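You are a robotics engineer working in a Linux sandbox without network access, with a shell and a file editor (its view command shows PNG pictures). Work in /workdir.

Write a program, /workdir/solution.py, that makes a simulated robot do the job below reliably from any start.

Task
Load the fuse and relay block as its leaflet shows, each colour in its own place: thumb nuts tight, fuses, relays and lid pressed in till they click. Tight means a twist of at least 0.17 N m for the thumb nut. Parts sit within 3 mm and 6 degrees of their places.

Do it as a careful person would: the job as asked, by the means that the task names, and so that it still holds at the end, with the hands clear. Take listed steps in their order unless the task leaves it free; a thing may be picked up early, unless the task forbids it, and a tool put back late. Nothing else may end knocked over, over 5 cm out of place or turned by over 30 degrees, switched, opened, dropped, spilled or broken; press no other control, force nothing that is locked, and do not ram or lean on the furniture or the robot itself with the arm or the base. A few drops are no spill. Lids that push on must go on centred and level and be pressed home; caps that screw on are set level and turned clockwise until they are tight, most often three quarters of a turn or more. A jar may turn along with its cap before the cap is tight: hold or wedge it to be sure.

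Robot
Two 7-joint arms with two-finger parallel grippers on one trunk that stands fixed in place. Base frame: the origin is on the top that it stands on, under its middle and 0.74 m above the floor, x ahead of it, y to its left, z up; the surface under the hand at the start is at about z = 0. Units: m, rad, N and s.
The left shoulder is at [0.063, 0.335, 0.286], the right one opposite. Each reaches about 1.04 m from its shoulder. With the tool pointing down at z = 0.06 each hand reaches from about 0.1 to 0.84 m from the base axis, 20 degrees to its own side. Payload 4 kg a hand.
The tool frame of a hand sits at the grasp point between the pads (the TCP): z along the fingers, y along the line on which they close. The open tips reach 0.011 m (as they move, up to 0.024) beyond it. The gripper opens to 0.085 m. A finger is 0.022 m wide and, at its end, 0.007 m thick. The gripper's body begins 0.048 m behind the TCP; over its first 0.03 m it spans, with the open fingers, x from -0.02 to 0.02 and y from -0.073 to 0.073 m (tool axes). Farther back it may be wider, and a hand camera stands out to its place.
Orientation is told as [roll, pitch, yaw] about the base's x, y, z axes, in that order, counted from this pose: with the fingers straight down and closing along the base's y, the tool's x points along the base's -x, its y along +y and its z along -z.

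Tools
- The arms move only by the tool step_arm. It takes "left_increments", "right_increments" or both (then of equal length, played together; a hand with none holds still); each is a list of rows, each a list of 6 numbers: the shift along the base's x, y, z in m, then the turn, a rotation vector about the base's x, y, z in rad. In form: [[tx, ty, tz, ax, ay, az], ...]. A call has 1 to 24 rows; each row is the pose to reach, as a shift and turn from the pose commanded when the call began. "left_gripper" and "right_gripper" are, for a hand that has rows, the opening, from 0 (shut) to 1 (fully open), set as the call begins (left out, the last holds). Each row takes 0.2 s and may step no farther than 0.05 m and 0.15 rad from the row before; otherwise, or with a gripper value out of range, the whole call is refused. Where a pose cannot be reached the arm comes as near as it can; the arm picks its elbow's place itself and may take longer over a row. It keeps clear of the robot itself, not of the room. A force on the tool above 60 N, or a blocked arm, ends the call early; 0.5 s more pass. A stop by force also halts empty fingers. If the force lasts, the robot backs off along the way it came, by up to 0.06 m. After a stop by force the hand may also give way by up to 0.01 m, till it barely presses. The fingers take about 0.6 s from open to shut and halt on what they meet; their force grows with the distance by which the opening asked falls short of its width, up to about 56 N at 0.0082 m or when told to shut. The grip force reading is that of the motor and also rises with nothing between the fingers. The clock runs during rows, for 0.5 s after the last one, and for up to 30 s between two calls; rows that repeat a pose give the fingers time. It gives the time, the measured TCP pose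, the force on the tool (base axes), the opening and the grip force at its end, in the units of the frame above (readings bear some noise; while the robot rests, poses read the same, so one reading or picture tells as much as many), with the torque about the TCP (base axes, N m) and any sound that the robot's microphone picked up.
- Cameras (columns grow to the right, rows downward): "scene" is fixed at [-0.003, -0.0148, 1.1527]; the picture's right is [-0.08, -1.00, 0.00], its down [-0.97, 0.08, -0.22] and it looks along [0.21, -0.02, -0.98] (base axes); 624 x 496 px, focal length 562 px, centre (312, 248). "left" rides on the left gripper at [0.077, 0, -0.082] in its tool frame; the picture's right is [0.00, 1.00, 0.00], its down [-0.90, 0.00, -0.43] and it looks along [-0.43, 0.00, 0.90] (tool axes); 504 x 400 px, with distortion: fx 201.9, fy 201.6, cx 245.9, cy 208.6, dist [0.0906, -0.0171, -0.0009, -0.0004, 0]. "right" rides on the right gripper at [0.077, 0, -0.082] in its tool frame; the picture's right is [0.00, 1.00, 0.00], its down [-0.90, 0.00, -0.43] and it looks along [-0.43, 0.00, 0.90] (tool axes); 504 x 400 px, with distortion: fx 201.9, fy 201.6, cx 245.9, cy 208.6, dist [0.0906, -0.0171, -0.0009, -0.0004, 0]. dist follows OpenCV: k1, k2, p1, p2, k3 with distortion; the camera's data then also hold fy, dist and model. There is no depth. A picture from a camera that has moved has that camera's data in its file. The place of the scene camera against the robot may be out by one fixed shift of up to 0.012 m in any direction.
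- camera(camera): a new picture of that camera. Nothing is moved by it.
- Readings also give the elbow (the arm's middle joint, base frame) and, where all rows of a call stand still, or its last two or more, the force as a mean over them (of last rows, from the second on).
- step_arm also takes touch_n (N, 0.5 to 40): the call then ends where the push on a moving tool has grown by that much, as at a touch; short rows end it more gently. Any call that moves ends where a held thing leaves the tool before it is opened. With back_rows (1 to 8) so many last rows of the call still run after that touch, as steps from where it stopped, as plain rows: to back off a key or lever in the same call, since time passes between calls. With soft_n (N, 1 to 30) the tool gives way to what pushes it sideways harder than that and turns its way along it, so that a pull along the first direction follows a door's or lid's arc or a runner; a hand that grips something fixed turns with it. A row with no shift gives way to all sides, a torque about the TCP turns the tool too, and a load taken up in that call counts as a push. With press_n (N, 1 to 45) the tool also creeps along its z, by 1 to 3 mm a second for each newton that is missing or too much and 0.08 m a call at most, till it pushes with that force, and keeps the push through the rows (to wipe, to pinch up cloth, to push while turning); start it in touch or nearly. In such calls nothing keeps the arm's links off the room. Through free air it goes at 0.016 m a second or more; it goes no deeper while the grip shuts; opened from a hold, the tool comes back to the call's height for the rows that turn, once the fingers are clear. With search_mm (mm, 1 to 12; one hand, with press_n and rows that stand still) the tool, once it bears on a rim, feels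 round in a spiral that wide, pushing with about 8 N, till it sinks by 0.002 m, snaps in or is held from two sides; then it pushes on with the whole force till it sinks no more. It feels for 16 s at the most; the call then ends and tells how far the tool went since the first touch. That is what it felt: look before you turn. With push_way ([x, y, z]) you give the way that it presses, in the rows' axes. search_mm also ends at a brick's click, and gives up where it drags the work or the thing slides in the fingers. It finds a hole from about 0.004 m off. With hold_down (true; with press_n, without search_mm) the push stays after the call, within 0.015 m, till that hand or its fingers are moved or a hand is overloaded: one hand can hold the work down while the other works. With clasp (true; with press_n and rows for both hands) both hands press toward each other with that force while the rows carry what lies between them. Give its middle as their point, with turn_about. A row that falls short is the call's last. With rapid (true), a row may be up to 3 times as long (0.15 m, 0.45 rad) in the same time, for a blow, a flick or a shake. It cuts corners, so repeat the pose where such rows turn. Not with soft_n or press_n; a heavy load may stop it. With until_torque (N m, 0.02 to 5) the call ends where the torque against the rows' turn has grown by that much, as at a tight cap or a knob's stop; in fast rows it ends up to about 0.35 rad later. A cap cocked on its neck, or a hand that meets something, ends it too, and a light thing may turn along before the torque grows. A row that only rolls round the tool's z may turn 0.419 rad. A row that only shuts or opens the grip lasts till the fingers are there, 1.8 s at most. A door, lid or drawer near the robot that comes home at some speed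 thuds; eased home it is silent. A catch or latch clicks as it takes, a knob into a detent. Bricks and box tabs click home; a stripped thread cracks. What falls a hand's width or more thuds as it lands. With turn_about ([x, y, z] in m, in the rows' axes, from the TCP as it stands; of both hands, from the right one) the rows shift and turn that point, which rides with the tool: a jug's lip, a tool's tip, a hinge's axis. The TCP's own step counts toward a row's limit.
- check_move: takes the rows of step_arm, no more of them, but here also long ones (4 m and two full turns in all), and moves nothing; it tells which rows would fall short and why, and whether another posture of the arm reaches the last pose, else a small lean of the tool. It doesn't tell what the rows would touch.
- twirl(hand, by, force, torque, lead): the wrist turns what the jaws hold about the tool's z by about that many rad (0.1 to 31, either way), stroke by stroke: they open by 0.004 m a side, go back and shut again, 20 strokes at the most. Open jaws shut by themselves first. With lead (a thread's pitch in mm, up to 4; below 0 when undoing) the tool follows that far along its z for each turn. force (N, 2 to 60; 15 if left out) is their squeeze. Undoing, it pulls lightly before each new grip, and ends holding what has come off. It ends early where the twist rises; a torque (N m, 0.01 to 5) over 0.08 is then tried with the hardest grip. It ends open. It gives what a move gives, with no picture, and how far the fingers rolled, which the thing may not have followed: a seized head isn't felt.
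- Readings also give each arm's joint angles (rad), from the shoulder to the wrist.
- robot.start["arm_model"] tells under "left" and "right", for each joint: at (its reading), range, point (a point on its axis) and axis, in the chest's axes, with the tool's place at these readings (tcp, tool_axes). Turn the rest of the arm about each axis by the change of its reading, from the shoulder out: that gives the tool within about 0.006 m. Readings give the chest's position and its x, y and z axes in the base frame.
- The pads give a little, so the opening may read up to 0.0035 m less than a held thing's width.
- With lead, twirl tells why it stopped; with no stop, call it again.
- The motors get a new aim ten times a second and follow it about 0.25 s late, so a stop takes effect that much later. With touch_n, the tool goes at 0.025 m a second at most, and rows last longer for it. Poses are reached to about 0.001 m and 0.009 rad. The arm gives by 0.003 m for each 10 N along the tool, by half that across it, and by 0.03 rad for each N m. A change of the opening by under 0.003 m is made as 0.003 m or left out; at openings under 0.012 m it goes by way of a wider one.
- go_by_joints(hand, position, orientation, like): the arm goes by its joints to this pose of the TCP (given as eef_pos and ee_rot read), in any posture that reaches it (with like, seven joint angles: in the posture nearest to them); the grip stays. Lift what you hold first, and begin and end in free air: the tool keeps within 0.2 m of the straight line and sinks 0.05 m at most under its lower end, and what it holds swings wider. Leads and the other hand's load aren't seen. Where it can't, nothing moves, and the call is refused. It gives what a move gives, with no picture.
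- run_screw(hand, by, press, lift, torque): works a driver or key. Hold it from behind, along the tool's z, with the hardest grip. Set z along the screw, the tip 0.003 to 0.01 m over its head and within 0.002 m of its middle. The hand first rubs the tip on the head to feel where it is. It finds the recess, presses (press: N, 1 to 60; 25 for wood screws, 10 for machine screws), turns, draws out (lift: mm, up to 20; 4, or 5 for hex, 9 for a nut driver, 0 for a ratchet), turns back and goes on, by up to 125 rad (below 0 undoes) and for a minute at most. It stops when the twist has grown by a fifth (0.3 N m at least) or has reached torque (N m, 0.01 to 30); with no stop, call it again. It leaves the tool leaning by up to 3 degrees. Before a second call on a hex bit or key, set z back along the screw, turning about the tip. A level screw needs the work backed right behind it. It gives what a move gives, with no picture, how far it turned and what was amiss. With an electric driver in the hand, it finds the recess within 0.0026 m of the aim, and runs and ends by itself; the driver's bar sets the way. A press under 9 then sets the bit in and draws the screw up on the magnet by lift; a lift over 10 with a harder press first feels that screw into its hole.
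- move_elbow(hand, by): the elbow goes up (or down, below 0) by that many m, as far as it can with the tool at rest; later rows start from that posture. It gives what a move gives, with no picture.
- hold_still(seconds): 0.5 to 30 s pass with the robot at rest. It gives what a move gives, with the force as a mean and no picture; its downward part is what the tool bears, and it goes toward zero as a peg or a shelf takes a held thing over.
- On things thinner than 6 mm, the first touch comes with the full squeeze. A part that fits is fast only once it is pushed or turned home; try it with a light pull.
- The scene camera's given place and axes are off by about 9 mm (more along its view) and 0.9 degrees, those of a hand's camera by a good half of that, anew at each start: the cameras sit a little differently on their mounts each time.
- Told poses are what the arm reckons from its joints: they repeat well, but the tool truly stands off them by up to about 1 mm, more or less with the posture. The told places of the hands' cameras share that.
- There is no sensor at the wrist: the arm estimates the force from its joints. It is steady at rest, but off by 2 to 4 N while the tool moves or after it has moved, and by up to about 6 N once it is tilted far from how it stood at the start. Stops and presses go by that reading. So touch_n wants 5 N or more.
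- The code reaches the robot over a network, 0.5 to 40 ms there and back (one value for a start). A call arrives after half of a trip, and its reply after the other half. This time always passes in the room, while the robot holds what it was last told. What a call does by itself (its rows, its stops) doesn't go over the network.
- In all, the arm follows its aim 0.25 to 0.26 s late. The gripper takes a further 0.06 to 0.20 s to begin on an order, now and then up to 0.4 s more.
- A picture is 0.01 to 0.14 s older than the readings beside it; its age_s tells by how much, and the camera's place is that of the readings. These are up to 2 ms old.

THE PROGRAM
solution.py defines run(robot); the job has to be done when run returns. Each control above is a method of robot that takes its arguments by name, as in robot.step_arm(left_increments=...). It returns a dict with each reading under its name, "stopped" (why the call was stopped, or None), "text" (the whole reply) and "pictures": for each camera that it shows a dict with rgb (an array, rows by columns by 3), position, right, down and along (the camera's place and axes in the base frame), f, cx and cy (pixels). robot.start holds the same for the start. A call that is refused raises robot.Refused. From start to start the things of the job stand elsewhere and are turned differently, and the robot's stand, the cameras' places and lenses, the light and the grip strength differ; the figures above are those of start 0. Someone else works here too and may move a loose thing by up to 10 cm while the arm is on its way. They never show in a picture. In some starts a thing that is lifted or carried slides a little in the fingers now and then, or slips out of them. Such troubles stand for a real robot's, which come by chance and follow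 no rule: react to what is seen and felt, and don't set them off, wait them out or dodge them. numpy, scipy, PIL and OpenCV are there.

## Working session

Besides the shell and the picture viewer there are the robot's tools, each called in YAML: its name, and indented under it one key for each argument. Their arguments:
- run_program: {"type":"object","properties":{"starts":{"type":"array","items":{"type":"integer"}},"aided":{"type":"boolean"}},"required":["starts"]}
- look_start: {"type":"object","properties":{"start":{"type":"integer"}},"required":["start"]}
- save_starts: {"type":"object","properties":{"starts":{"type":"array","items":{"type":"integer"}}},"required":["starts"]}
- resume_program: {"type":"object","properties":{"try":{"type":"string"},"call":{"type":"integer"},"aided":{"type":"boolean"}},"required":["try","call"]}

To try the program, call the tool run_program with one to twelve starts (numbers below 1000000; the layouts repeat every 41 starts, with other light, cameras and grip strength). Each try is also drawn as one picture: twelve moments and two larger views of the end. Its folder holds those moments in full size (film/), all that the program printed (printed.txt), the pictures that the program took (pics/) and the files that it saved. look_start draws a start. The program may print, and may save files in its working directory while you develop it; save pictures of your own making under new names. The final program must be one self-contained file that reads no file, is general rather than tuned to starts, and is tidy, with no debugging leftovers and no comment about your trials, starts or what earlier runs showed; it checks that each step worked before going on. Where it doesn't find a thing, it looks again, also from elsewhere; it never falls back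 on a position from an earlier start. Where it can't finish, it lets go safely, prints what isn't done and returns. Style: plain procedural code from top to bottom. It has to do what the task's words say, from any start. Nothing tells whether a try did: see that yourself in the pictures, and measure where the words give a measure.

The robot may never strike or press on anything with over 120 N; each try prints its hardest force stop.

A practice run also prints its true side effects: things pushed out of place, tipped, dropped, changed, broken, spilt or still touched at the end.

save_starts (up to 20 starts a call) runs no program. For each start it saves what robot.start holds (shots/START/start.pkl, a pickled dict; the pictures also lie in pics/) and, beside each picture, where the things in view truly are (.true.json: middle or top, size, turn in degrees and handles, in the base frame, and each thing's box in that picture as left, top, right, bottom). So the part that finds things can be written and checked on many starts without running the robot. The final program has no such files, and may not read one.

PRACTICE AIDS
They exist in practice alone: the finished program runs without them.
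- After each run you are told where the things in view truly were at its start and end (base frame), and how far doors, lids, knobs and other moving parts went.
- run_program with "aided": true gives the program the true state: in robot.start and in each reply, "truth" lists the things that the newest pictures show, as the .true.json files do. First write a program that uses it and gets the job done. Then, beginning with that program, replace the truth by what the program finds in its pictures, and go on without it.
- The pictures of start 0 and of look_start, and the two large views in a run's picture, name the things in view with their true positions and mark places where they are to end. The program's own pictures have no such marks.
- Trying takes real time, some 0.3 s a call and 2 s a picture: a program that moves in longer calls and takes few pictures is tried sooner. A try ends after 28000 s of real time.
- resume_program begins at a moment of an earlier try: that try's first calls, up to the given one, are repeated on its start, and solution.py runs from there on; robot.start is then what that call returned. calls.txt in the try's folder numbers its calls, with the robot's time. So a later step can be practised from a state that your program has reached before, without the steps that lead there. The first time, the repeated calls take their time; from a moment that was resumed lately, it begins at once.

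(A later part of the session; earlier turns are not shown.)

```bash
cd /workdir; cat src/00_head.py src/10_geometry.py src/20_clearance.py src/30_motion.py
```

```text
"""Loads the fuse and relay block as its leaflet shows.

Both hand cameras are calibrated on the block, the top is surveyed and the leaflet is read.
Then main fuse, thumb nuts, fuses, relays and lid are fitted in the leaflet's order.
A pose is a pair (position, rotation matrix) in the base frame; units are m, rad and N.
"""
import functools
import itertools

import cv2
import numpy as np
from scipy.linalg import block_diag
from scipy.optimize import least_squares, linear_sum_assignment
from scipy.spatial.transform import Rotation

HANDS = ("left", "right")
OTHER = {"left": "right", "right": "left"}
X, Y, Z = np.eye(3)

# The robot.
TOOL_DOWN = np.diag([-1.0, 1.0, -1.0])
UPPER_ARM, FOREARM, WRIST_TO_TCP = 0.421, 0.314, 0.309
FULL_OPENING = 0.085
CAMERA_IN_TOOL = np.array([0.077, 0.0, -0.082])
CAMERA_AXES = np.array([[0, -0.903, -0.43], [1, 0, 0], [0, -0.43, 0.903]])
POST = [(np.array([-0.017, 0, 0.095]), np.eye(3), np.array([0.095, 0.03, 0.018])),
        (np.zeros(3), np.eye(3), np.array([0.036, 0.036, 0.3]))]

# The block, in its own frame: origin on the top under its middle, x toward the studs.
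DECK_Z, POCKET_RIM_Z, PLINTH_Z = 0.0445, 0.0428, 0.052
DECK_HALF = (0.077, 0.117)
FUSE_POCKETS = [(x, y) for x in (-0.005, -0.051) for y in (0.101, 0.073, 0.045, 0.017)]
RELAY_POCKETS = [(x, y) for x in (0.049, 0.0, -0.049) for y in (-0.0397, -0.0897)]
POCKETS = ([(x, y, 0.015, 0.0049) for x, y in FUSE_POCKETS]
           + [(x, y, 0.0115, 0.0145) for x, y in RELAY_POCKETS])
STUDS = [(0.0524, 0.077), (0.0524, 0.026)]

FUSE_COLOURS, RELAY_COLOURS = ["red", "yellow", "green", "blue"], ["black", "purple", "teal"]

# The leaflet's stand.
LEAFLET_WIDTH, LEAFLET_LENGTH, LEAFLET_SLOPE = 0.42, 0.305, np.radians(60)

# Things in their own frames, upright and centred, in mm: layers of one colour (None: the thing's own),
# each made of prisms (middle, half size, number of sides).
SHAPES = {
    "fuse": [(None, [((0, 0, 6.2), (4.5, 14.5, 10.8), 4)]),
             ("steel", [((0, y, -10.8), (0.5, 4, 6.2), 4) for y in (-8, 8)])],
    "relay": [(None, [((0, 0, 6), (11, 14, 13), 4)]),
              ("brass", [((x, y, -13), (0.5, 3.2, 6), 4) for x in (-5.5, 5.5) for y in (-8, 8)])],
    "thumb nut": [(None, [((0, 0, 7), (12.5, 12.5, 5.5), 12)]), ("brass", [((0, 0, -5.5), (8, 8, 7), 8)])],
    "main fuse": [(None, [((0, 0, 0), (14.5, 9.5, 7), 4)]),
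                  ("copper", [((x, 0, -6), (9.7, 8.5, 1), 4) for x in (-24.2, 24.2)])],
    "lid": [(None, [((0, 0, -10), (121, 81, 26), 4)]), ("dark", [((0, 0, 26), (7, 35, 10), 4)])],
    "rack": [(None, [((0, 0, 0), (55, 90, 9), 4)])],
    "leaflet": [(None, [((0, 0, 0), (152, 210, 2), 4)])],
}
PLUGS, PIN_LENGTH = ("fuse", "relay"), 0.012

QUARTER = np.array([[0, -1.0, 0], [1, 0, 0], [0, 0, 1]])
ON_ITS_FACE = np.array([[0, 0, -1.0], [0, 1, 0], [1, 0, 0]])
ON_ITS_EDGE = np.array([[1, 0, 0], [0, 0, -1.0], [0, 1, 0]])
UPRIGHT, UPSIDE_DOWN = np.eye(3), np.diag([1.0, -1, -1])
ROLLING = Rotation.from_euler("x", 108, degrees=True).as_matrix()

# The ways in which each kind of thing can lie, the usual one first.
SIDES = {"fuse": np.array([ON_ITS_FACE, ON_ITS_EDGE, UPSIDE_DOWN]),
         "relay": np.array([ON_ITS_FACE, ON_ITS_EDGE, UPSIDE_DOWN, UPRIGHT]),
         "thumb nut": np.array([UPRIGHT, UPSIDE_DOWN, ROLLING.T, ON_ITS_EDGE]),
         "main fuse": np.array([UPRIGHT, UPSIDE_DOWN, ON_ITS_EDGE]),
         "lid": np.array([UPRIGHT]), "rack": np.array([UPRIGHT])}

# The faces by which each kind can be held, in mm: a frame whose y is the closing line, the faces' middle
# in the thing's frame, and their half size in that frame.
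ROUND = [Rotation.from_euler("z", angle, degrees=True).as_matrix() for angle in range(0, 180, 30)]
GRIP_FACES = {
    "fuse": [(UPRIGHT, (0, 0, 6.2), (4.5, 14.5, 10.8)), (QUARTER, (0, 0, 6.2), (14.5, 4.5, 10.8)),
             (ON_ITS_EDGE, (0, 0, 0), (3, 17, 12))],
    "relay": [(UPRIGHT, (0, 0, 6), (11, 14, 13)), (QUARTER, (0, 0, 6), (14, 11, 13)), (ON_ITS_EDGE, (0, 0, 0), (6, 19, 9))],
    "thumb nut": [(way, (0, 0, 7), (6, 12.3, 5.5)) for way in ROUND] + [(ON_ITS_EDGE, (0, 0, 0), (6, 12.5, 6))],
    "main fuse": [(UPRIGHT, (0, 0, 0), (12, 9.5, 7)), (ON_ITS_EDGE, (0, 0, 0), (12, 7, 9.5))],
    "lid": [(QUARTER, (0, 0, 26), (12, 7, 10))],
}
GRIP_DEPTH = {"thumb nut": 0.003, "main fuse": -0.004, "lid": 0.019}

# Per kind, the heights of its middle: where the fingers let go of it in the block, and when it is home.
LET_GO_Z = {"fuse": 0.046, "relay": 0.051, "thumb nut": 0.0735, "main fuse": 0.059, "lid": 0.0735}
ENTRY = {"fuse": 0.0155, "relay": 0.0125, "thumb nut": 0.002, "main fuse": 0.0105, "lid": 0.007}
HOME_Z = {"fuse": 0.042, "relay": 0.046, "thumb nut": 0.0665, "main fuse": 0.059, "lid": 0.0723}

# Colours: hue and its spread in degrees, and the saturation that counts as full.
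HUES = {"red": (2, 9, 0.6), "orange": (22, 5, 0.7), "wood": (33, 7, 0.3), "yellow": (50, 8, 0.7),
        "green": (129, 16, 0.48), "teal": (180, 16, 0.55), "blue": (222, 16, 0.55), "purple": (271, 18, 0.35)}

HOVER = 0.04
POOR_GRIP = -3.5
NUT_TORQUE = 0.25
SEARCH_HEIGHTS = {"rack": (0.018,), "lid": (0.05,)}

RANDOM = np.random.default_rng(1)

now = {}        # the newest readings
shoulder = {}   # per hand, where its shoulder is
mount = {}      # per hand, how its camera sits off its told place: shift and turn
white = {}      # per camera, the gains that make the block's deck neutral
block = {}      # per hand, the block's pose as that hand finds it
fixtures = {}   # by name, the boxes of things that are in the way
parts = []      # the job's things
setbacks = []   # hands and tool poses that have failed for the thing being fitted
held = {}       # per hand, the part in it, its pose in the tool frame and the width held
# ---------------------------------------------------------------- geometry

def turn(vector):
    return Rotation.from_rotvec(vector).as_matrix()


def turn_of(matrix):
    return Rotation.from_matrix(matrix).as_rotvec()


def length(vector):
    return np.linalg.norm(vector, axis=-1)


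def unit(vector):
    return vector / np.maximum(length(vector), 1e-12)[..., None]


def wrap(angle):
    return (angle + np.pi) % (2 * np.pi) - np.pi


def about_z(angle):
    return turn(np.multiply.outer(angle, Z))


def chain(a, b):
    """The pose b, given in the frame a. Either may be an array of poses."""
    return a[0] + np.einsum("...ij,...j->...i", a[1], b[0]), a[1] @ b[1]


def invert(pose):
    back = np.swapaxes(pose[1], -1, -2)
    return -np.einsum("...ij,...j->...i", back, pose[0]), back


def place(pose, points):
    return pose[0][..., None, :] + points @ np.swapaxes(pose[1], -1, -2)


def shifted(pose, shift):
    return pose[0] + shift, pose[1]


def pick_out(poses, index):
    return poses[0][index], poses[1][index]


def gap_between(a, b):
    return length(a[0] - b[0]), length(turn_of(a[1] @ np.swapaxes(b[1], -1, -2)))


def corners(half):
    return np.array(list(itertools.product((-1, 1), repeat=3))) * half


def box(pose, middle, half):
    return pose[0] + pose[1] @ np.array(middle, float), pose[1], np.array(half, float)


def box_distance(points, a_box):
    beyond = np.abs((points - a_box[0]) @ a_box[1]) - a_box[2]
    return length(np.maximum(beyond, 0)) + np.minimum(beyond.max(-1), 0)


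def rod_distance(points, rod):
    start, end, radius = rod
    along = np.clip((points - start) @ (end - start) / ((end - start) @ (end - start)), 0, 1)
    return length(points - start - along[..., None] * (end - start)) - radius


def crosses(start, end, a_box):
    """Whether the lines from start to end pass through the box."""
    a, b = (start - a_box[0]) @ a_box[1], (end - a_box[0]) @ a_box[1]
    way = np.where(b == a, 1e-12, b - a)
    enter, leave = (-np.sign(way) * a_box[2] - a) / way, (np.sign(way) * a_box[2] - a) / way
    return np.maximum(enter.max(-1), 0) < np.minimum(leave.min(-1), 1)


def combinations(*lists):
    return [grid.ravel() for grid in np.meshgrid(*lists)]
# ---------------------------------------------------------------- reach and clearance

def tool_pose(hand):
    rotation = Rotation.from_euler("xyz", now[hand + "_ee_rot"]).as_matrix() @ TOOL_DOWN
    return np.array(now[hand + "_eef_pos"], float), rotation


def opening(hand):
    return now[hand + "_gripper_width"]


def tip_reach(width):
    """How far the fingertips stand beyond the TCP: they swing forward as they shut."""
    return np.sqrt(0.0575 ** 2 - (width / 2 - 0.0057) ** 2) - 0.033


@functools.cache
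def hand_balls(width):
    """The hand as balls (x, y, z, radius) in the tool frame; the radii hold a margin."""
    tip, balls = tip_reach(width), []
    for side in (-1, 1):
        for back in np.linspace(0, 0.036, 7):
            for out in (0, 0.0075 + back / 7):
                balls += [(x, side * (width / 2 + out), tip - back, 0)
                          for x in np.linspace(-0.011, 0.011, 4)]
        joints = np.array([(width / 2 + 0.007, tip - 0.046), (width / 2 + 0.024, tip - 0.053),
                           (0.054 + width / 7, -0.075), (0.035, -0.085)])
        for start, end, count in zip(joints, joints[1:], (2, 4, 2)):
            for y, z in np.linspace(start, end, count, endpoint=False):
                balls += [(x, side * y, z, 0.010) for x in (-0.0115, 0.0115)]
    balls += [(0, y, -0.071, 0.024) for y in (-0.02, 0, 0.02)]
    balls += [(0, 0, z, 0.045) for z in np.arange(-0.115, -0.28, -0.03)]
    balls += [(-0.046, y, z, 0.017) for y in (-0.009, 0.009) for z in (-0.094, -0.113)]
    balls += [(0.081, 0, -0.098, 0.025), (0.055, 0, -0.118, 0.015), (0, 0, -WRIST_TO_TCP, 0.07)]
    balls += [(0.056, y, -0.158, 0.028) for y in (-0.026, 0, 0.026)]
    return np.array(balls)


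def robot_rods(hand):
    """What of the robot a hand has to keep off: the arms' feet, the post and, if the hand is named, the other arm."""
    rods = [(shoulder[h] * [1, 1, 0], shoulder[h] * [1, 1, 0.5], 0.053) for h in HANDS]
    rods += [(shoulder[h] * [1, 1, 0.6], shoulder[h], 0.068) for h in HANDS]
    rods += [(-0.05 * Z, 0.025 * Z, 0.052), (0.1 * Z, np.array([-0.15, 0, 0.72]), 0.03)]
    if hand:
        tcp, rotation = tool_pose(OTHER[hand])
        elbow, wrist = np.array(now[OTHER[hand] + "_elbow"]), tcp - WRIST_TO_TCP * rotation[:, 2]
        rods += [(shoulder[OTHER[hand]], elbow, 0.08), (elbow, wrist, 0.08), (wrist, tcp, 0.11)]
    return rods


def clearance(hand, poses, balls, boxes, floor=0.0):
    """For each tool pose, the least distance of the balls from top, boxes and robot, good up to 0.03 m."""
    points = place(poses, balls[..., :3])
    radii = np.broadcast_to(balls[..., 3], points.shape[:2])
    least = points[..., 2] - floor - radii
    low, high = points.min(0) - radii[:1].T - 0.031, points.max(0) + radii[:1].T + 0.031
    for shape, distance in [(a_box, box_distance) for a_box in boxes + POST] + [(rod, rod_distance) for rod in robot_rods(hand)]:
        ends = place(shape, corners(shape[2])) if distance is box_distance else np.add.outer(
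            [-shape[2], shape[2]], np.array(shape[:2])).reshape(4, 3)
        near = ((ends.max(0) > low) & (ends.min(0) < high)).all(1)
        if near.any():
            least[:, near] = np.minimum(least[:, near], distance(points[:, near], shape) - radii[:, near])
    return least.min(-1)


def obstacles(without=None):
    return ([a_box for group in fixtures.values() for a_box in group]
            + [a_box for part in parts if part["pose"] and part is not without for a_box in part_boxes(part)])


def arm_terms(hand, poses):
    """Tool poses as the arm has them: the wrist's bearing, distance and height from the
    arm's foot, the tool's lean (two numbers) and its twist, 0 with the camera outward."""
    wrist = poses[0] - WRIST_TO_TCP * poses[1][..., 2] - shoulder[hand] * [1, 1, 0]
    bearing = np.arctan2(wrist[..., 1], wrist[..., 0])
    rotation = about_z(-bearing) @ poses[1]
    axis = np.cross(-Z, rotation[..., 2])
    lean = unit(axis) * np.arctan2(length(axis), -rotation[..., 2, 2])[..., None]
    upright = turn(-lean) @ rotation
    twist = np.arctan2(upright[..., 1, 0], upright[..., 0, 0])
    return np.stack([bearing, length(wrist[..., :2]), wrist[..., 2], lean[..., 0], lean[..., 1], twist], -1)


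def poses_of_terms(hand, terms):
    lean = turn(np.concatenate([terms[..., 3:5], 0 * terms[..., :1]], -1))
    rotation = about_z(terms[..., 0]) @ lean @ about_z(terms[..., 5] + np.pi) @ TOOL_DOWN
    wrist = np.stack([terms[..., 1] * np.cos(terms[..., 0]), terms[..., 1] * np.sin(terms[..., 0]),
                      terms[..., 2]], -1) + shoulder[hand] * [1, 1, 0]
    return wrist + WRIST_TO_TCP * rotation[..., 2], rotation


def strain(hand, poses):
    """How awkward each pose is for the arm: 0 is easy, and infinite is out of reach."""
    terms = arm_terms(hand, poses)
    bearing, out, rise = terms[..., 0], terms[..., 1], terms[..., 2] - shoulder[hand][2]
    span = np.hypot(out, rise)
    inner = np.arccos(np.clip((FOREARM ** 2 + span ** 2 - UPPER_ARM ** 2) / (2 * FOREARM * span), -1, 1))
    slope = np.arctan2(rise, out) - inner
    forearm = np.stack([np.cos(slope) * np.cos(bearing), np.cos(slope) * np.sin(bearing), np.sin(slope)], -1)
    bend = np.arccos(np.clip((forearm * poses[1][..., 2]).sum(-1), -1, 1))
    upper = np.arctan2(out - FOREARM * np.cos(slope), rise - FOREARM * np.sin(slope))
    cost = (np.maximum(0.29 - out, 0) * 20 + np.maximum(span - 0.66, 0) * 15 + np.maximum(bend - 1.65, 0) * 3
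            + np.maximum(0.25 - bend, 0) * 2 + np.maximum(np.abs(terms[..., 5]) - 2.5, 0)
            + np.maximum(np.abs(bearing) - 1.3, 0) * 2 + np.maximum(0.2 - upper, 0) * 2)
    for name, (position, rotation) in setbacks:
        alike = (length(poses[0] - position) < 0.02) & ((poses[1] * rotation).sum((-1, -2)) > 2.9)
        cost = cost + 1.2 * (name == hand) * alike
    inward = bearing * (-1 if hand == "left" else 1)
    behind_post = (inward > 1.45) & (out * np.sin(inward) > 0.17)
    return np.where((out > 0.254) & (span < 0.718) & (bend < 1.97) & (np.abs(bearing) < 2.2) & ~behind_post,
                    cost, np.inf)
# ---------------------------------------------------------------- motion

def note(reply):
    sound = reply["text"].partition("heard:")[2].partition("\n")[0]
    now.update(reply, snapped=now.get("snapped") or "snap" in sound or "click" in sound)
    return reply


def rows_for(start, poses):
    """Poses as rows: shifts and turns from the start, the turns running on past half a circle."""
    turns, last = turn_of(poses[1] @ start[1].T), np.zeros(3)
    for k, vector in enumerate(turns):
        turns[k] = last = min((vector + n * 2 * np.pi * unit(vector) for n in (-1, 0, 1)),
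                              key=lambda option: length(option - last))
    return np.hstack([poses[0] - start[0], turns])


def straight(start, end, count=None):
    shift, angle = gap_between(start, end)
    count = count or int(max(shift / 0.008, angle / 0.03)) + 1
    share = np.arange(1, count + 1)[:, None] / count
    return start[0] + share * (end[0] - start[0]), turn(share * turn_of(end[1] @ start[1].T)) @ start[1]


def joined(*paths):
    return np.concatenate([path[0] for path in paths]), np.concatenate([path[1] for path in paths])


def step(robot, hand, rows, width=None, **options):
    options[hand + "_increments"] = np.asarray(rows, float).tolist()
    if width is not None:
        options[hand + "_gripper"] = float(np.clip(width / FULL_OPENING, 0, 1))
    return note(robot.step_arm(**options))


def follow(robot, hand, path, width=None, pace=0.045, **options):
    """Plays a finely divided path in as few rows as the pace allows. Tells why it stopped, if it did."""
    while len(path[0]):
        fine = rows_for(tool_pose(hand), path)
        rows, last, k = [], np.zeros(6), 0
        while k < len(fine) and len(rows) < 24 and length(last[3:]) < 2.6:
            excess = np.maximum(length(fine[k:, :3] - last[:3]) / pace, length(fine[k:, 3:] - last[3:]) / 0.145)
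            if excess[0] > 1:
                last = last + (fine[k] - last) / (excess[0] + 0.01)
            else:
                k += int(np.argmax(excess > 1)) or len(excess)
                last = fine[k - 1]
            rows.append(last)
        reply = step(robot, hand, rows, width, **options)
        if reply["stopped"]:
            return reply["stopped"]
        path = pick_out(path, slice(k, None))
    return None


def go_straight(robot, hand, pose, width=None, pace=0.045, **options):
    start = tool_pose(hand)
    shift, angle = gap_between(start, pose)
    count = int(max(shift / pace, angle / 0.145) * 1.02) + 1
    return follow(robot, hand, straight(start, pose, count), width, pace, **options)


def set_fingers(robot, hand, width, rows=1):
    return step(robot, hand, np.zeros((rows, 6)), width)


def carried_balls(hand, width):
    balls = hand_balls(width)
    if hand in held:
        outline = place(held[hand]["pose"], part_outline(held[hand]["part"]["kind"]))
        balls = np.vstack([balls, np.pad(outline, ((0, 0), (0, 1)))])
    return balls


def detours():
    """Ways round things, the plainest first: the margin to keep, a height, a bulge outward, and sidesteps at both ends."""
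    plain = sorted(itertools.product((0, 0.09, 0.13, 0.18, 0.25, 0.33, 0.4), (0, 0.08, -0.08, 0.18)),
                   key=lambda option: option[0] + 2 * abs(option[1]))
    for height, bulge in plain:
        yield 0.022, height, bulge, np.zeros((2, 3))
    for margin in np.geomspace(0.022, 0.006, 120):
        yield margin, *plain[RANDOM.integers(len(plain))], RANDOM.normal(0, 0.035, (2, 3)) * [1, 1, 0]


def routes(hand, goal, width):
    """Yields clear paths to the goal, each with its pace: up, round the arm's own foot, and down."""
    start, balls, boxes = tool_pose(hand), carried_balls(hand, width), obstacles()
    joints = now[hand + "_joint angles"]
    wound = (joints[4] + joints[6]) * (-1 if hand == "left" else 1)
    ends = clearance(hand, (np.array([start[0], goal[0]]), np.array([start[1], goal[1]])), balls, boxes)
    first, last = arm_terms(hand, start), arm_terms(hand, goal)
    twist = wound + wrap(first[5] - wound)
    twists = [t for t in last[5] + np.array([-2 * np.pi, 0, 2 * np.pi]) if abs(t) < 4.0]
    for end_twist in sorted(twists, key=lambda t: abs(t - twist) + 6 * max(abs(t) - 2.9, 0)):
        for margin, height, bulge, sidesteps in detours():
            up, over = (shifted(pose, side + max(height - pose[0][2], 0) * Z) for pose, side in zip((start, goal), sidesteps))
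            a, b = arm_terms(hand, up), arm_terms(hand, over)
            a[5], b[5] = twist + wrap(a[5] - twist), end_twist + wrap(b[5] - end_twist)
            share = np.linspace(0, 1, int(np.abs((b - a) * [40, 80, 80, 30, 30, 25]).max() + 200 * abs(bulge)) + 2)[1:]
            terms = a + share[:, None] * (b - a)
            terms[:, 1] = np.maximum(terms[:, 1] + bulge * np.sin(np.pi * share), min(a[1], b[1], 0.26))
            path = joined(straight(start, up), poses_of_terms(hand, terms), straight(over, goal))
            reach = np.abs(path[0] - start[0]).sum(1), np.abs(path[0] - goal[0]).sum(1)
            wanted = np.minimum(margin, np.minimum(ends[0] + 0.1 * reach[0], ends[1] + 0.1 * reach[1]) - 0.002)
            if (clearance(hand, path, balls, boxes) > wanted).all():
                yield path, 2 * margin
                break


def arm_can_follow(robot, hand, path):
    rows = rows_for(tool_pose(hand), path)
    keep = np.unique(np.linspace(len(rows) - 1, 0, 24, endpoint=False).round().astype(int))
    try:
        reply = robot.check_move(**{hand + "_increments": rows[keep].tolist()})
    except robot.Refused:
        return False
    return not any("fall short" in name for name in reply)


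def find_route(robot, hand, goal, width, then=None):
    """A route to the goal that the arm can follow, and go on from to the pose 'then'."""
    for path, pace in routes(hand, goal, width):
        if arm_can_follow(robot, hand, joined(path, straight(goal, then)) if then else path):
            return path, pace
    return None


def rest_pose(hand):
    return poses_of_terms(hand, np.array([0.8 if hand == "left" else -0.8, 0.41, 0.64, 0, 0, 0]))


def unwind(robot, hand):
    """Lifts the hand, and sets the arm straight by its joints: elbow up, camera outward."""
    terms = arm_terms(hand, tool_pose(hand))
    terms[:5] = np.clip(terms[0], -1.2, 1.2), 0.41, 0.66, 0, 0
    for path, pace in routes(hand, poses_of_terms(hand, terms), opening(hand)):
        follow(robot, hand, path, pace=pace)
        break
    if tool_pose(hand)[0][2] < 0.2:
        go_straight(robot, hand, shifted(tool_pose(hand), 0.15 * Z))
    terms[5] = 0
    position, rotation = poses_of_terms(hand, terms)
    like = [terms[0] * (-1 if hand == "left" else 1), 0.25, 0, 1.4, 0, 1.5, 0]
    try:
        note(robot.go_by_joints(hand=hand, position=position.tolist(), like=like,
                                orientation=Rotation.from_matrix(rotation @ TOOL_DOWN).as_euler("xyz").tolist()))
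    except robot.Refused:
        note(robot.move_elbow(hand=hand, by=0.3))


def contorted(hand):
    joints = np.abs(now[hand + "_joint angles"])
    return joints[2] > 0.9 or joints[4] > 1.3


def travel(robot, hand, goal, width=None, then=None):
    """Takes the hand to the goal through free air. Tells whether it got there."""
    wide = opening(hand) if width is None else max(width, opening(hand))
    route = find_route(robot, hand, goal, wide, then)
    if route is None and contorted(hand):
        unwind(robot, hand)
        route = find_route(robot, hand, goal, wide, then)
    if route and not follow(robot, hand, route[0], width, route[1]):
        shift, angle = gap_between(tool_pose(hand), goal)
        if shift > 0.003 or angle > 0.03:
            go_straight(robot, hand, goal)
            shift, angle = gap_between(tool_pose(hand), goal)
        if shift < 0.004 and angle < 0.04:
            return True
    setbacks.append((hand, then or goal))
    return False


def reach_out(robot, hand, goal, width=None, then=None):
    """Travels with one hand, once the other is out of the way."""
    park(robot, OTHER[hand])
    return travel(robot, hand, goal, width, then)


def park(robot, hand):
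    if gap_between(tool_pose(hand), rest_pose(hand))[0] > 0.01:
        if not travel(robot, hand, rest_pose(hand)) or contorted(hand):
            unwind(robot, hand)
            travel(robot, hand, rest_pose(hand))
```

```bash
cd /workdir; cat src/40_camera.py src/45_block.py src/50_shapes.py
```

```text
# ---------------------------------------------------------------- cameras

def view_of(name, picture):
    """A picture with all that is needed to use it later."""
    left, _, right = np.linalg.svd(np.array([picture["right"], picture["down"], picture["along"]]).T)
    view = {"name": name, "rgb": np.asarray(picture["rgb"], np.uint8),
            "told": (np.array(picture["position"], float), left @ right),
            "focal": np.array([picture["f"], picture.get("fy", picture["f"])]),
            "centre": np.array([picture["cx"], picture["cy"]]),
            "dist": np.array(picture.get("dist", np.zeros(5)), float)}
    if name in HANDS:
        view.update(tool=tool_pose(name), opening=opening(name))
    return view


def snap(robot, name):
    return view_of(name, robot.camera(camera=name)["pictures"][name])


def eye(view, correction=None):
    """The camera's true pose."""
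    correction = mount.get(view["name"], np.zeros(6)) if correction is None else correction
    return chain(view["told"], (correction[:3], turn(correction[3:])))


def project(view, points, pose=None):
    pose = pose or eye(view)
    local = (points - pose[0]) @ pose[1]
    flat = local[..., :2] / np.maximum(local[..., 2:], 0.005)
    k1, k2, p1, p2, k3 = view["dist"]
    x, y = np.clip(flat[..., 0], -2, 2), np.clip(flat[..., 1], -2, 2)
    r2 = np.minimum(x * x + y * y, 3.0)
    bent = flat * (1 + r2 * (k1 + r2 * (k2 + r2 * k3)))[..., None]
    bent += np.stack([2 * p1 * x * y + p2 * (r2 + 2 * x * x), p1 * (r2 + 2 * y * y) + 2 * p2 * x * y], -1)
    return bent * view["focal"] + view["centre"]


def sight_lines(view, pixels):
    flat = (np.asarray(pixels, float) - view["centre"]) / view["focal"]
    flat = cv2.undistortPoints(flat.reshape(-1, 1, 2), np.eye(3), view["dist"]).reshape(flat.shape)
    return np.concatenate([flat, np.ones_like(flat[..., :1])], -1) @ eye(view)[1].T


def at_height(view, pixels, height):
    lines, origin = sight_lines(view, pixels), eye(view)[0]
    return origin + lines * ((height - origin[2]) / np.minimum(lines[..., 2], -1e-3))[..., None]


def sample(image, pixels, how=cv2.INTER_LINEAR):
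    """The image at these pixels, 0 outside it."""
    grid = np.clip(pixels, -9, 9999).astype(np.float32).reshape(-1, pixels.shape[-2], 2)
    pieces = [cv2.remap(image, grid[k:k + 30000], None, how) for k in range(0, len(grid), 30000)]
    return np.concatenate(pieces).reshape(pixels.shape[:-1] + image.shape[2:])


def plane(pose, half_x, half_y, cell):
    """A grid of points on a pose's xy plane; rows run along its x, columns along its y."""
    xs, ys = (np.arange(-round(half / cell), round(half / cell) + 1) * cell for half in (half_x, half_y))
    return pose[0] + xs[:, None, None] * pose[1][:, 0] + ys[None, :, None] * pose[1][:, 1]


def paint(view, mask, points, value=1):
    """Fills the outline of these points in a mask."""
    pixels = np.clip(project(view, points), -2000, 2000)
    cv2.fillConvexPoly(mask, cv2.convexHull((pixels * 16).astype(np.int32)), value, shift=4)


def unhidden(view):
    """The pixels that the camera's own hand leaves free."""
    if "free" not in view:
        view["free"] = np.ones(view["rgb"].shape[:2], np.uint8)
        if view["name"] in HANDS:
            half, tip = view["opening"] / 2, tip_reach(view["opening"])
            pad = [(x, half + out, tip - back) for x in (-0.0112, 0.0112)
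                   for out, back in ((0, 0), (0.008, 0), (0, 0.04), (0.014, 0.04))]
            link = [(x, y, z) for x in (-0.02, 0.02) for y, z in
                    ((half, tip - 0.04), (half + 0.032, tip - 0.044), (0.075, -0.06), (0.004 + half / 4, -0.06))]
            palm = [(x, y, z) for x in (-0.02, 0.014) for y in (-0.035, 0.035) for z in (-0.05, -0.07)]
            for piece, side in itertools.product((pad, link, palm), (-1, 1)):
                paint(view, view["free"], place(view["tool"], np.array(piece) * [1, side, 1]), 0)
    return view["free"]


def looking_at(target, distance, bearing, elevation, spin=0.0, above_middle=0.3):
    """Tool poses from which the hand's camera sees the target clear of the fingers. The camera stands
    off the target toward the bearing, upright unless it is spun about its line of sight."""
    slant = np.arcsin(0.43) - above_middle
    line = np.array([-np.sin(slant), 0, np.cos(slant)])
    rotation = (about_z(np.asarray(bearing) + np.pi)
                @ turn(np.multiply.outer(np.asarray(elevation) - np.pi / 2 + slant, Y))
                @ TOOL_DOWN @ turn(np.multiply.outer(spin, line)))
    reach = np.einsum("...ij,...j->...i", rotation, CAMERA_IN_TOOL + np.multiply.outer(distance, line))
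    return target - reach, rotation


def sight_blockers(without=None, kinds=("lid", "rack")):
    feet = [(shoulder[hand] * [1, 1, 0], np.eye(3), np.array([0.048, 0.048, 0.35])) for hand in HANDS]
    large = [a_box for part in parts if part["kind"] in kinds and part["pose"]
             and part is not without for a_box in part_boxes(part)]
    return feet + POST + large + [a_box for group in fixtures.values() for a_box in group]


def sight_quality(poses, points):
    """How well a hand's camera sees each point from each tool pose: 1 from straight above at 0.2 m."""
    position, rotation = chain(poses, (CAMERA_IN_TOOL, CAMERA_AXES))
    local = (points - position[:, None]) @ rotation
    across, down = np.abs(local[..., 0]) / np.abs(local[..., 2]), local[..., 1] / np.abs(local[..., 2])
    seen = (local[..., 2] > 0) & (down > -0.78) & (((across < 0.95) & (down < 0.08)) | ((across < 0.2) & (down < 0.45)))
    for a_box in sight_blockers():
        seen &= ~crosses(position[:, None], points, a_box)
    return seen * 0.2 * (position[:, None, 2] - points[:, 2]) / length(local) ** 2


def free_for_looking(hand, poses):
    usable = strain(hand, poses) < 1.0
    if usable.any():
        usable[usable] = clearance(hand, pick_out(poses, usable), hand_balls(FULL_OPENING), obstacles()) > 0.02
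    return pick_out(poses, usable)


def survey(robot, middle, half, enough):
    """Pictures of the top within a rectangle, from places chosen to show all of it, most of it twice."""
    points = plane((middle * [1, 1, 0] + 0.01 * Z, np.eye(3)), *half, 0.03).reshape(-1, 3)
    x, y, bearing, elevation, spin = combinations(
        *(middle[k] + np.linspace(-1, 1, 4 + 3 * k) * max(half[k] - 0.05, 0.05) for k in (0, 1)),
        np.radians(np.arange(0, 360, 45)), np.radians([65, 85]), [0, np.pi])
    candidates = looking_at(np.stack([x, y, 0 * x], 1), 0.33, bearing + RANDOM.uniform(-0.4, 0.4), elevation, spin)
    poses = {hand: free_for_looking(hand, candidates) for hand in HANDS}
    quality = {hand: np.minimum(sight_quality(poses[hand], points), 0.45) for hand in HANDS}
    wanted, chosen, views = np.ones(len(points)), {hand: [] for hand in HANDS}, []
    for _ in range(16):
        gains = {hand: quality[hand] @ wanted / (1 + strain(hand, poses[hand])) for hand in HANDS if len(quality[hand])}
        hand = max(gains, key=lambda name: gains[name].max())
        if gains[hand].max() < enough * len(points):
            break
        chosen[hand].append(int(gains[hand].argmax()))
        wanted *= 1 - 1.7 * quality[hand][chosen[hand][-1]]
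        quality[hand][gap_between(poses[hand], pick_out(poses[hand], chosen[hand][-1]))[0] < 0.08] = 0
    for hand in HANDS:
        for k in sorted(chosen[hand], key=lambda k: arm_terms(hand, poses[hand])[k, 0]):
            if travel(robot, hand, pick_out(poses[hand], k), FULL_OPENING):
                views.append(snap(robot, hand))
        park(robot, hand)
    return views
# ---------------------------------------------------------------- the block, and calibration on it

def flat_pose(x, y, yaw):
    return np.array([x, y, 0.0]), about_z(yaw)


def deck_drawing(cell, yaw):
    """The block from above, light with dark pockets, and the mask of its deck."""
    points = plane(flat_pose(0, 0, -yaw), 0.142, 0.142, cell / 2)
    x, y = points[..., 0], points[..., 1]
    drawing = np.ones(x.shape, np.float32)
    for px, py, half_x, half_y in POCKETS + [(*np.mean(STUDS, 0), 0.0125, 0.038)]:
        drawing[(abs(x - px) < half_x) & (abs(y - py) < half_y)] = 0
    deck = (abs(x) < DECK_HALF[0]) & (abs(y) < DECK_HALF[1])
    return cv2.blur(drawing, (3, 3))[::2, ::2], deck[::2, ::2].astype(np.float32)


def match_deck(view, pose, reach, cell, yaws):
    """Where the deck fits best within reach of the pose: (fit, position, yaw from the pose's)."""
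    points = plane(shifted(pose, POCKET_RIM_Z * Z), reach[0] + 0.142, reach[1] + 0.142, cell)
    pixels = project(view, points)
    seen = sample(unhidden(view).astype(np.float32), pixels)
    light = sample(view["rgb"].min(2).astype(np.float32), pixels)
    light = (light - cv2.blur(light * seen, (25, 25)) / (cv2.blur(seen, (25, 25)) + 1e-3)) * seen
    best = (0, pose[0], 0)
    for yaw in yaws:
        drawing, deck = deck_drawing(cell, yaw)
        drawing = (drawing - cv2.blur(drawing * deck, (25, 25)) / (cv2.blur(deck, (25, 25)) + 1e-3)) * deck
        energy = cv2.matchTemplate(light * light, deck, cv2.TM_CCORR) + 50 * deck.sum()
        fit = cv2.matchTemplate(light, drawing, cv2.TM_CCORR) / np.sqrt(energy * (drawing ** 2).sum())
        row, column = np.unravel_index(fit.argmax(), fit.shape)
        if fit.max() > best[0]:
            best = (fit.max(), points[row + len(deck) // 2, column + len(deck) // 2] * [1, 1, 0], yaw)
    return best


def find_block(views):
    found = [match_deck(view, flat_pose(0.35, 0, 0), (0.25, 0.45), 0.003, np.radians(np.arange(-180, 180, 6)))
             + (view["name"] in HANDS,) for view in views]
    fit, position, yaw, _ = max(found, key=lambda entry: entry[0] + 0.1 * entry[3])
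    return (position, about_z(yaw)) if fit > 0.5 else None


def pocket_rims():
    """Points on the pockets' rims, and the ways that lead from them out onto the deck."""
    points, ways = [], []
    for x, y, half_x, half_y in POCKETS:
        for side in (-1, 1):
            for share in np.linspace(-0.7, 0.7, 2 if half_y < 0.01 else 5):
                points.append((x + side * half_x, y + share * half_y, POCKET_RIM_Z))
                ways.append(side * X)
            for share in np.linspace(-0.7, 0.7, 5):
                points.append((x + share * half_x, y + side * half_y, POCKET_RIM_Z))
                ways.append(side * Y)
    return np.array(points), np.array(ways)


def find_edges(view, image, points, ways, reach):
    """Looks along each way for the steepest rise of the image near its point, which lies on a level edge.
    Gives the pixels found, the edges' normals and the image's values before and after the rise."""
    pixels = project(view, points)
    along = unit(project(view, points + 1e-4 * np.cross(ways, Z)) - pixels)
    normals = along[:, ::-1] * [1, -1]
    normals *= np.sign(((project(view, points + 1e-4 * ways) - pixels) * normals).sum(1))[:, None]
    steps = np.arange(-reach - 1.25, reach + 1.3, 0.25)
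    values = sample(image, pixels[:, None] + steps[:, None] * normals[:, None], cv2.INTER_CUBIC)
    rise = values[:, 8:] - values[:, :-8]
    each, k = np.arange(len(points)), rise[:, 1:-1].argmax(1) + 1
    before, at, after = rise[each, k - 1], rise[each, k], rise[each, k + 1]
    fraction = np.clip((before - after) / np.minimum(2 * (before - 2 * at + after), -1e-6), -1, 1)
    found = pixels + (steps[k + 4] + fraction / 4)[:, None] * normals
    return found, normals, values[each, k], values[each, k + 8]


def rim_measures(view, pose, reach):
    """The pockets' rims as the view shows them: (points in the block's frame, pixels, normals)."""
    points, ways = pocket_rims()
    world, outward = place(pose, points), ways @ pose[1].T
    pixels, normals, dark, light = find_edges(view, view["rgb"][..., 2].astype(np.float32), world, outward, reach)
    toward = unit(eye(view)[0] - world)
    free = sample(cv2.erode(unhidden(view), np.ones((9, 9)), borderValue=0), pixels, cv2.INTER_NEAREST)
    good = (dark < 0.75 * light) & (light - dark > 15) & (free > 0) & ((toward * outward).sum(1) < 0.75 * toward[:, 2])
    return points[good], pixels[good], normals[good]


def rim_misfit(view, measures, pose, camera=None):
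    return ((project(view, place(pose, measures[0]), camera) - measures[1]) * measures[2]).sum(1)


def moved(pose, change):
    return pose[0] + change[..., :3], turn(change[..., 3:]) @ pose[1]


def measure_block(view, pose):
    """Locks on to the pockets in one view. Gives their measures, or None if they don't fit."""
    fit, position, yaw = match_deck(view, pose, (0.04, 0.04), 0.001, np.radians(np.arange(-4, 5, 2)))
    pose = position, about_z(yaw) @ pose[1]
    for reach in (4, 3, 2, 1.5):
        measures = rim_measures(view, pose, reach)
        if fit < 0.35 or len(measures[0]) < 60:
            return None
        result = least_squares(lambda change: rim_misfit(view, measures, moved(pose, change)), np.zeros(6),
                               loss="soft_l1", f_scale=0.3, x_scale=1e-3)
        pose = moved(pose, result.x)
    return measures if np.median(np.abs(result.fun)) < 0.4 else None


def fit_mount(hand, sights, guess):
    """Finds the camera's mounting and the block's pose that explain all views of the pockets."""
    def misfit(x):
        return np.concatenate([rim_misfit(view, measures, flat_pose(*x[:3]), eye(view, x[3:]))
                               for view, measures in sights])

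    start = np.r_[guess[0][:2], turn_of(guess[1])[2], np.zeros(6)]
    result = least_squares(misfit, start, loss="soft_l1", f_scale=0.3, x_scale=1e-3)
    block[hand], mount[hand] = flat_pose(*result.x[:3]), result.x[3:]
    bare = place(block[hand], np.array([(x, -0.008, DECK_Z) for x in np.linspace(-0.06, 0.06, 25)]))
    deck = np.median([np.median(sample(view["rgb"], project(view, bare)), 0) for view, _ in sights], 0)
    white[hand] = 150 / deck
    for view, _ in sights:
        view.pop("free", None)
    return np.median(np.abs(result.fun)) < 0.6


def set_block_boxes(pose):
    fixtures["block"] = [box(pose, (0, 0, 0), (0.081, 0.121, 0.037)), box(pose, (0, 0, 0), (*DECK_HALF, DECK_Z)),
                         box(pose, (0, 0, 0), (0.012, 0.141, 0.007)),
                         box(pose, (*np.mean(STUDS, 0), 0), (0.0125, 0.038, PLINTH_Z)),
                         box(pose, (0, 0, 0), (0.004, 0.135, 0.01))]


def calibrate(robot, hand, guess):
    """Looks at the block from ways as different as can be reached, and fits the camera to it."""
    circle = np.radians(np.arange(0, 360, 30))
    bearings, spins = combinations(circle, circle)
    poses = looking_at(guess[0] + DECK_Z * Z, 0.21, bearings, np.radians(60), spins)
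    usable = (strain(hand, poses) < 1.2) & (clearance(hand, poses, hand_balls(FULL_OPENING), obstacles()) > 0.03)
    chosen = []
    while usable.any() and len(chosen) < 14:
        apart = sum(-1 / (0.1 + length(turn_of(poses[1] @ poses[1][k].T))) ** 2
                    - 0.1 / (0.1 + length(poses[1][:, 2] - poses[1][k, 2])) ** 2 for k in chosen)
        chosen.append(int(np.argmax(np.where(usable, apart - 0.3 * strain(hand, poses), -np.inf))))
        usable[chosen[-1]] = False
    twists, sights = arm_terms(hand, poses)[:, 5], []
    way = -np.sign(arm_terms(hand, tool_pose(hand))[5]) or 1
    for k in sorted(chosen[:8], key=lambda k: way * twists[k]) + chosen[8:]:
        if travel(robot, hand, pick_out(poses, k), FULL_OPENING):
            view = snap(robot, hand)
            measures = measure_block(view, guess)
            sights += [(view, measures)] if measures else []
        if len(sights) >= 8 and fit_mount(hand, sights, guess):
            return [view for view, _ in sights]
    return []
# ---------------------------------------------------------------- shapes and colours

def mesh(pieces):
    """Upright prisms as corners, edges, and the signs with which the edges run round the faces."""
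    points, edges, faces = [], [], []
    for middle, half, sides in pieces:
        k = np.arange(sides)
        angles = (k + 0.5) * 2 * np.pi / sides
        ring = np.stack([np.cos(angles), np.sin(angles), 0 * k], 1) / (np.cos(np.pi / 4) if sides == 4 else 0.99)
        low, high = len(points) + k, len(points) + sides + k
        edges += [*zip(low, np.roll(low, -1)), *zip(high, np.roll(high, -1)), *zip(low, high)]
        points += [*((ring - Z) * half + middle), *((ring + Z) * half + middle)]
        one = np.eye(sides)
        faces.append(np.block([[one, -one, np.roll(one, 1, 1) - one], [np.repeat(np.eye(3)[:2], sides, 1)]]))
    return np.array(points) / 1000, np.array(edges), block_diag(*faces)


def part_boxes(part):
    return [box(part["pose"], np.divide(middle, 1000), np.divide(half, 1000))
            for layer in SHAPES[part["kind"]] for middle, half, _ in layer[1]]


@functools.cache
def meshes(kind):
    return [mesh(pieces) for _, pieces in SHAPES[kind]]


@functools.cache
def part_outline(kind):
    """Points along the edges of a kind of thing."""
    return np.concatenate([np.linspace(points[a], points[b], int(length(points[a] - points[b]) / 0.02) + 1, False)
                           for points, edges, _ in meshes(kind) for a, b in edges])


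def resting(kind, x, y, rotation, support=0.0):
    """The poses in which a thing, so turned, lies on a level support."""
    lowest = (part_outline(kind) @ rotation[..., 2, :, None])[..., 0].min(-1)
    return np.stack(np.broadcast_arrays(x, y, support - lowest), -1), rotation


def ramp(value, none, full):
    return np.clip((value - none) / (full - none), 0, 1)


def tints(rgb):
    """Hue in degrees, saturation and brightness."""
    a, b = rgb[..., 0] - (rgb[..., 1] + rgb[..., 2]) / 2, (rgb[..., 1] - rgb[..., 2]) * 0.866
    light = (rgb[..., 0] + rgb[..., 1] + rgb[..., 2]) / 3
    return np.degrees(np.arctan2(b, a)), np.hypot(a, b) / (light + 0.05), light


def share_of(colour, rgb):
    """How far each pixel of an evenly lit picture has this colour, from 0 to 1."""
    hue, saturation, light = tints(rgb)
    green = rgb[..., 1] - (rgb[..., 0] + rgb[..., 2]) / 2
    if colour in HUES:
        middle, spread, full = HUES[colour]
        off = np.abs((hue - middle + 180) % 360 - 180)
        return ramp(off, 2 * spread, spread) * ramp(saturation * np.maximum(light, 1), 0.2 if colour == "green" else 0.1, full)
    if colour == "mat":
        return ramp(np.abs(hue - 128), 55, 35) * ramp(green / (light + 0.05), 0.04, 0.08) * ramp(saturation, 0.4, 0.28)
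    dull = ramp(saturation * np.minimum(light, 1), 0.25, 0.12)
    if colour == "black":
        return dull * ramp(green, 0.11, 0.02) * ramp(light, 1.7, 1.3)
    if colour == "dark":
        return ramp(light, 0.75, 0.5)
    if colour == "steel":
        return dull * ramp(green / (light + 0.05), 0.11, 0.03) * ramp(light, 0.5, 0.8)
    if colour == "grey":
        return dull * ramp(green / (light + 0.05), 0.13, 0.075)
    warm = ramp(np.abs(hue - (45 if colour == "brass" else 25)), 40, 22) * ramp(saturation, 0.1, 0.4)
    wood = (colour == "brass") * ramp(np.abs(hue - 32), 11, 7) * ramp(np.abs(saturation - 0.42), 0.25, 0.17)
    return np.maximum(warm, ramp(light, 1.35, 1.7)) * (1 - wood)


def glare(rgb):
    """How far each pixel is bleached, so that it tells nothing of a colour."""
    _, saturation, light = tints(rgb)
    return ramp(light, 1.15, 1.35) * ramp(saturation, 0.35, 0.2)


def evenly_lit(view):
    """The picture with its colour cast and shadows taken out: the mat has a brightness of 1."""
    if "even" not in view:
        rgb = view["rgb"] * (white[view["name"]] / 117).astype(np.float32)
        small = cv2.resize(rgb, None, fx=0.25, fy=0.25, interpolation=cv2.INTER_AREA)
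        mat = share_of("mat", small)
        light = ((cv2.GaussianBlur(small.mean(2) * mat, (0, 0), 7) + 0.0085)
                 / (cv2.GaussianBlur(mat, (0, 0), 7) + 0.01))
        view["even"] = rgb / cv2.resize(light, rgb.shape[1::-1])[..., None]
    return view["even"]
```

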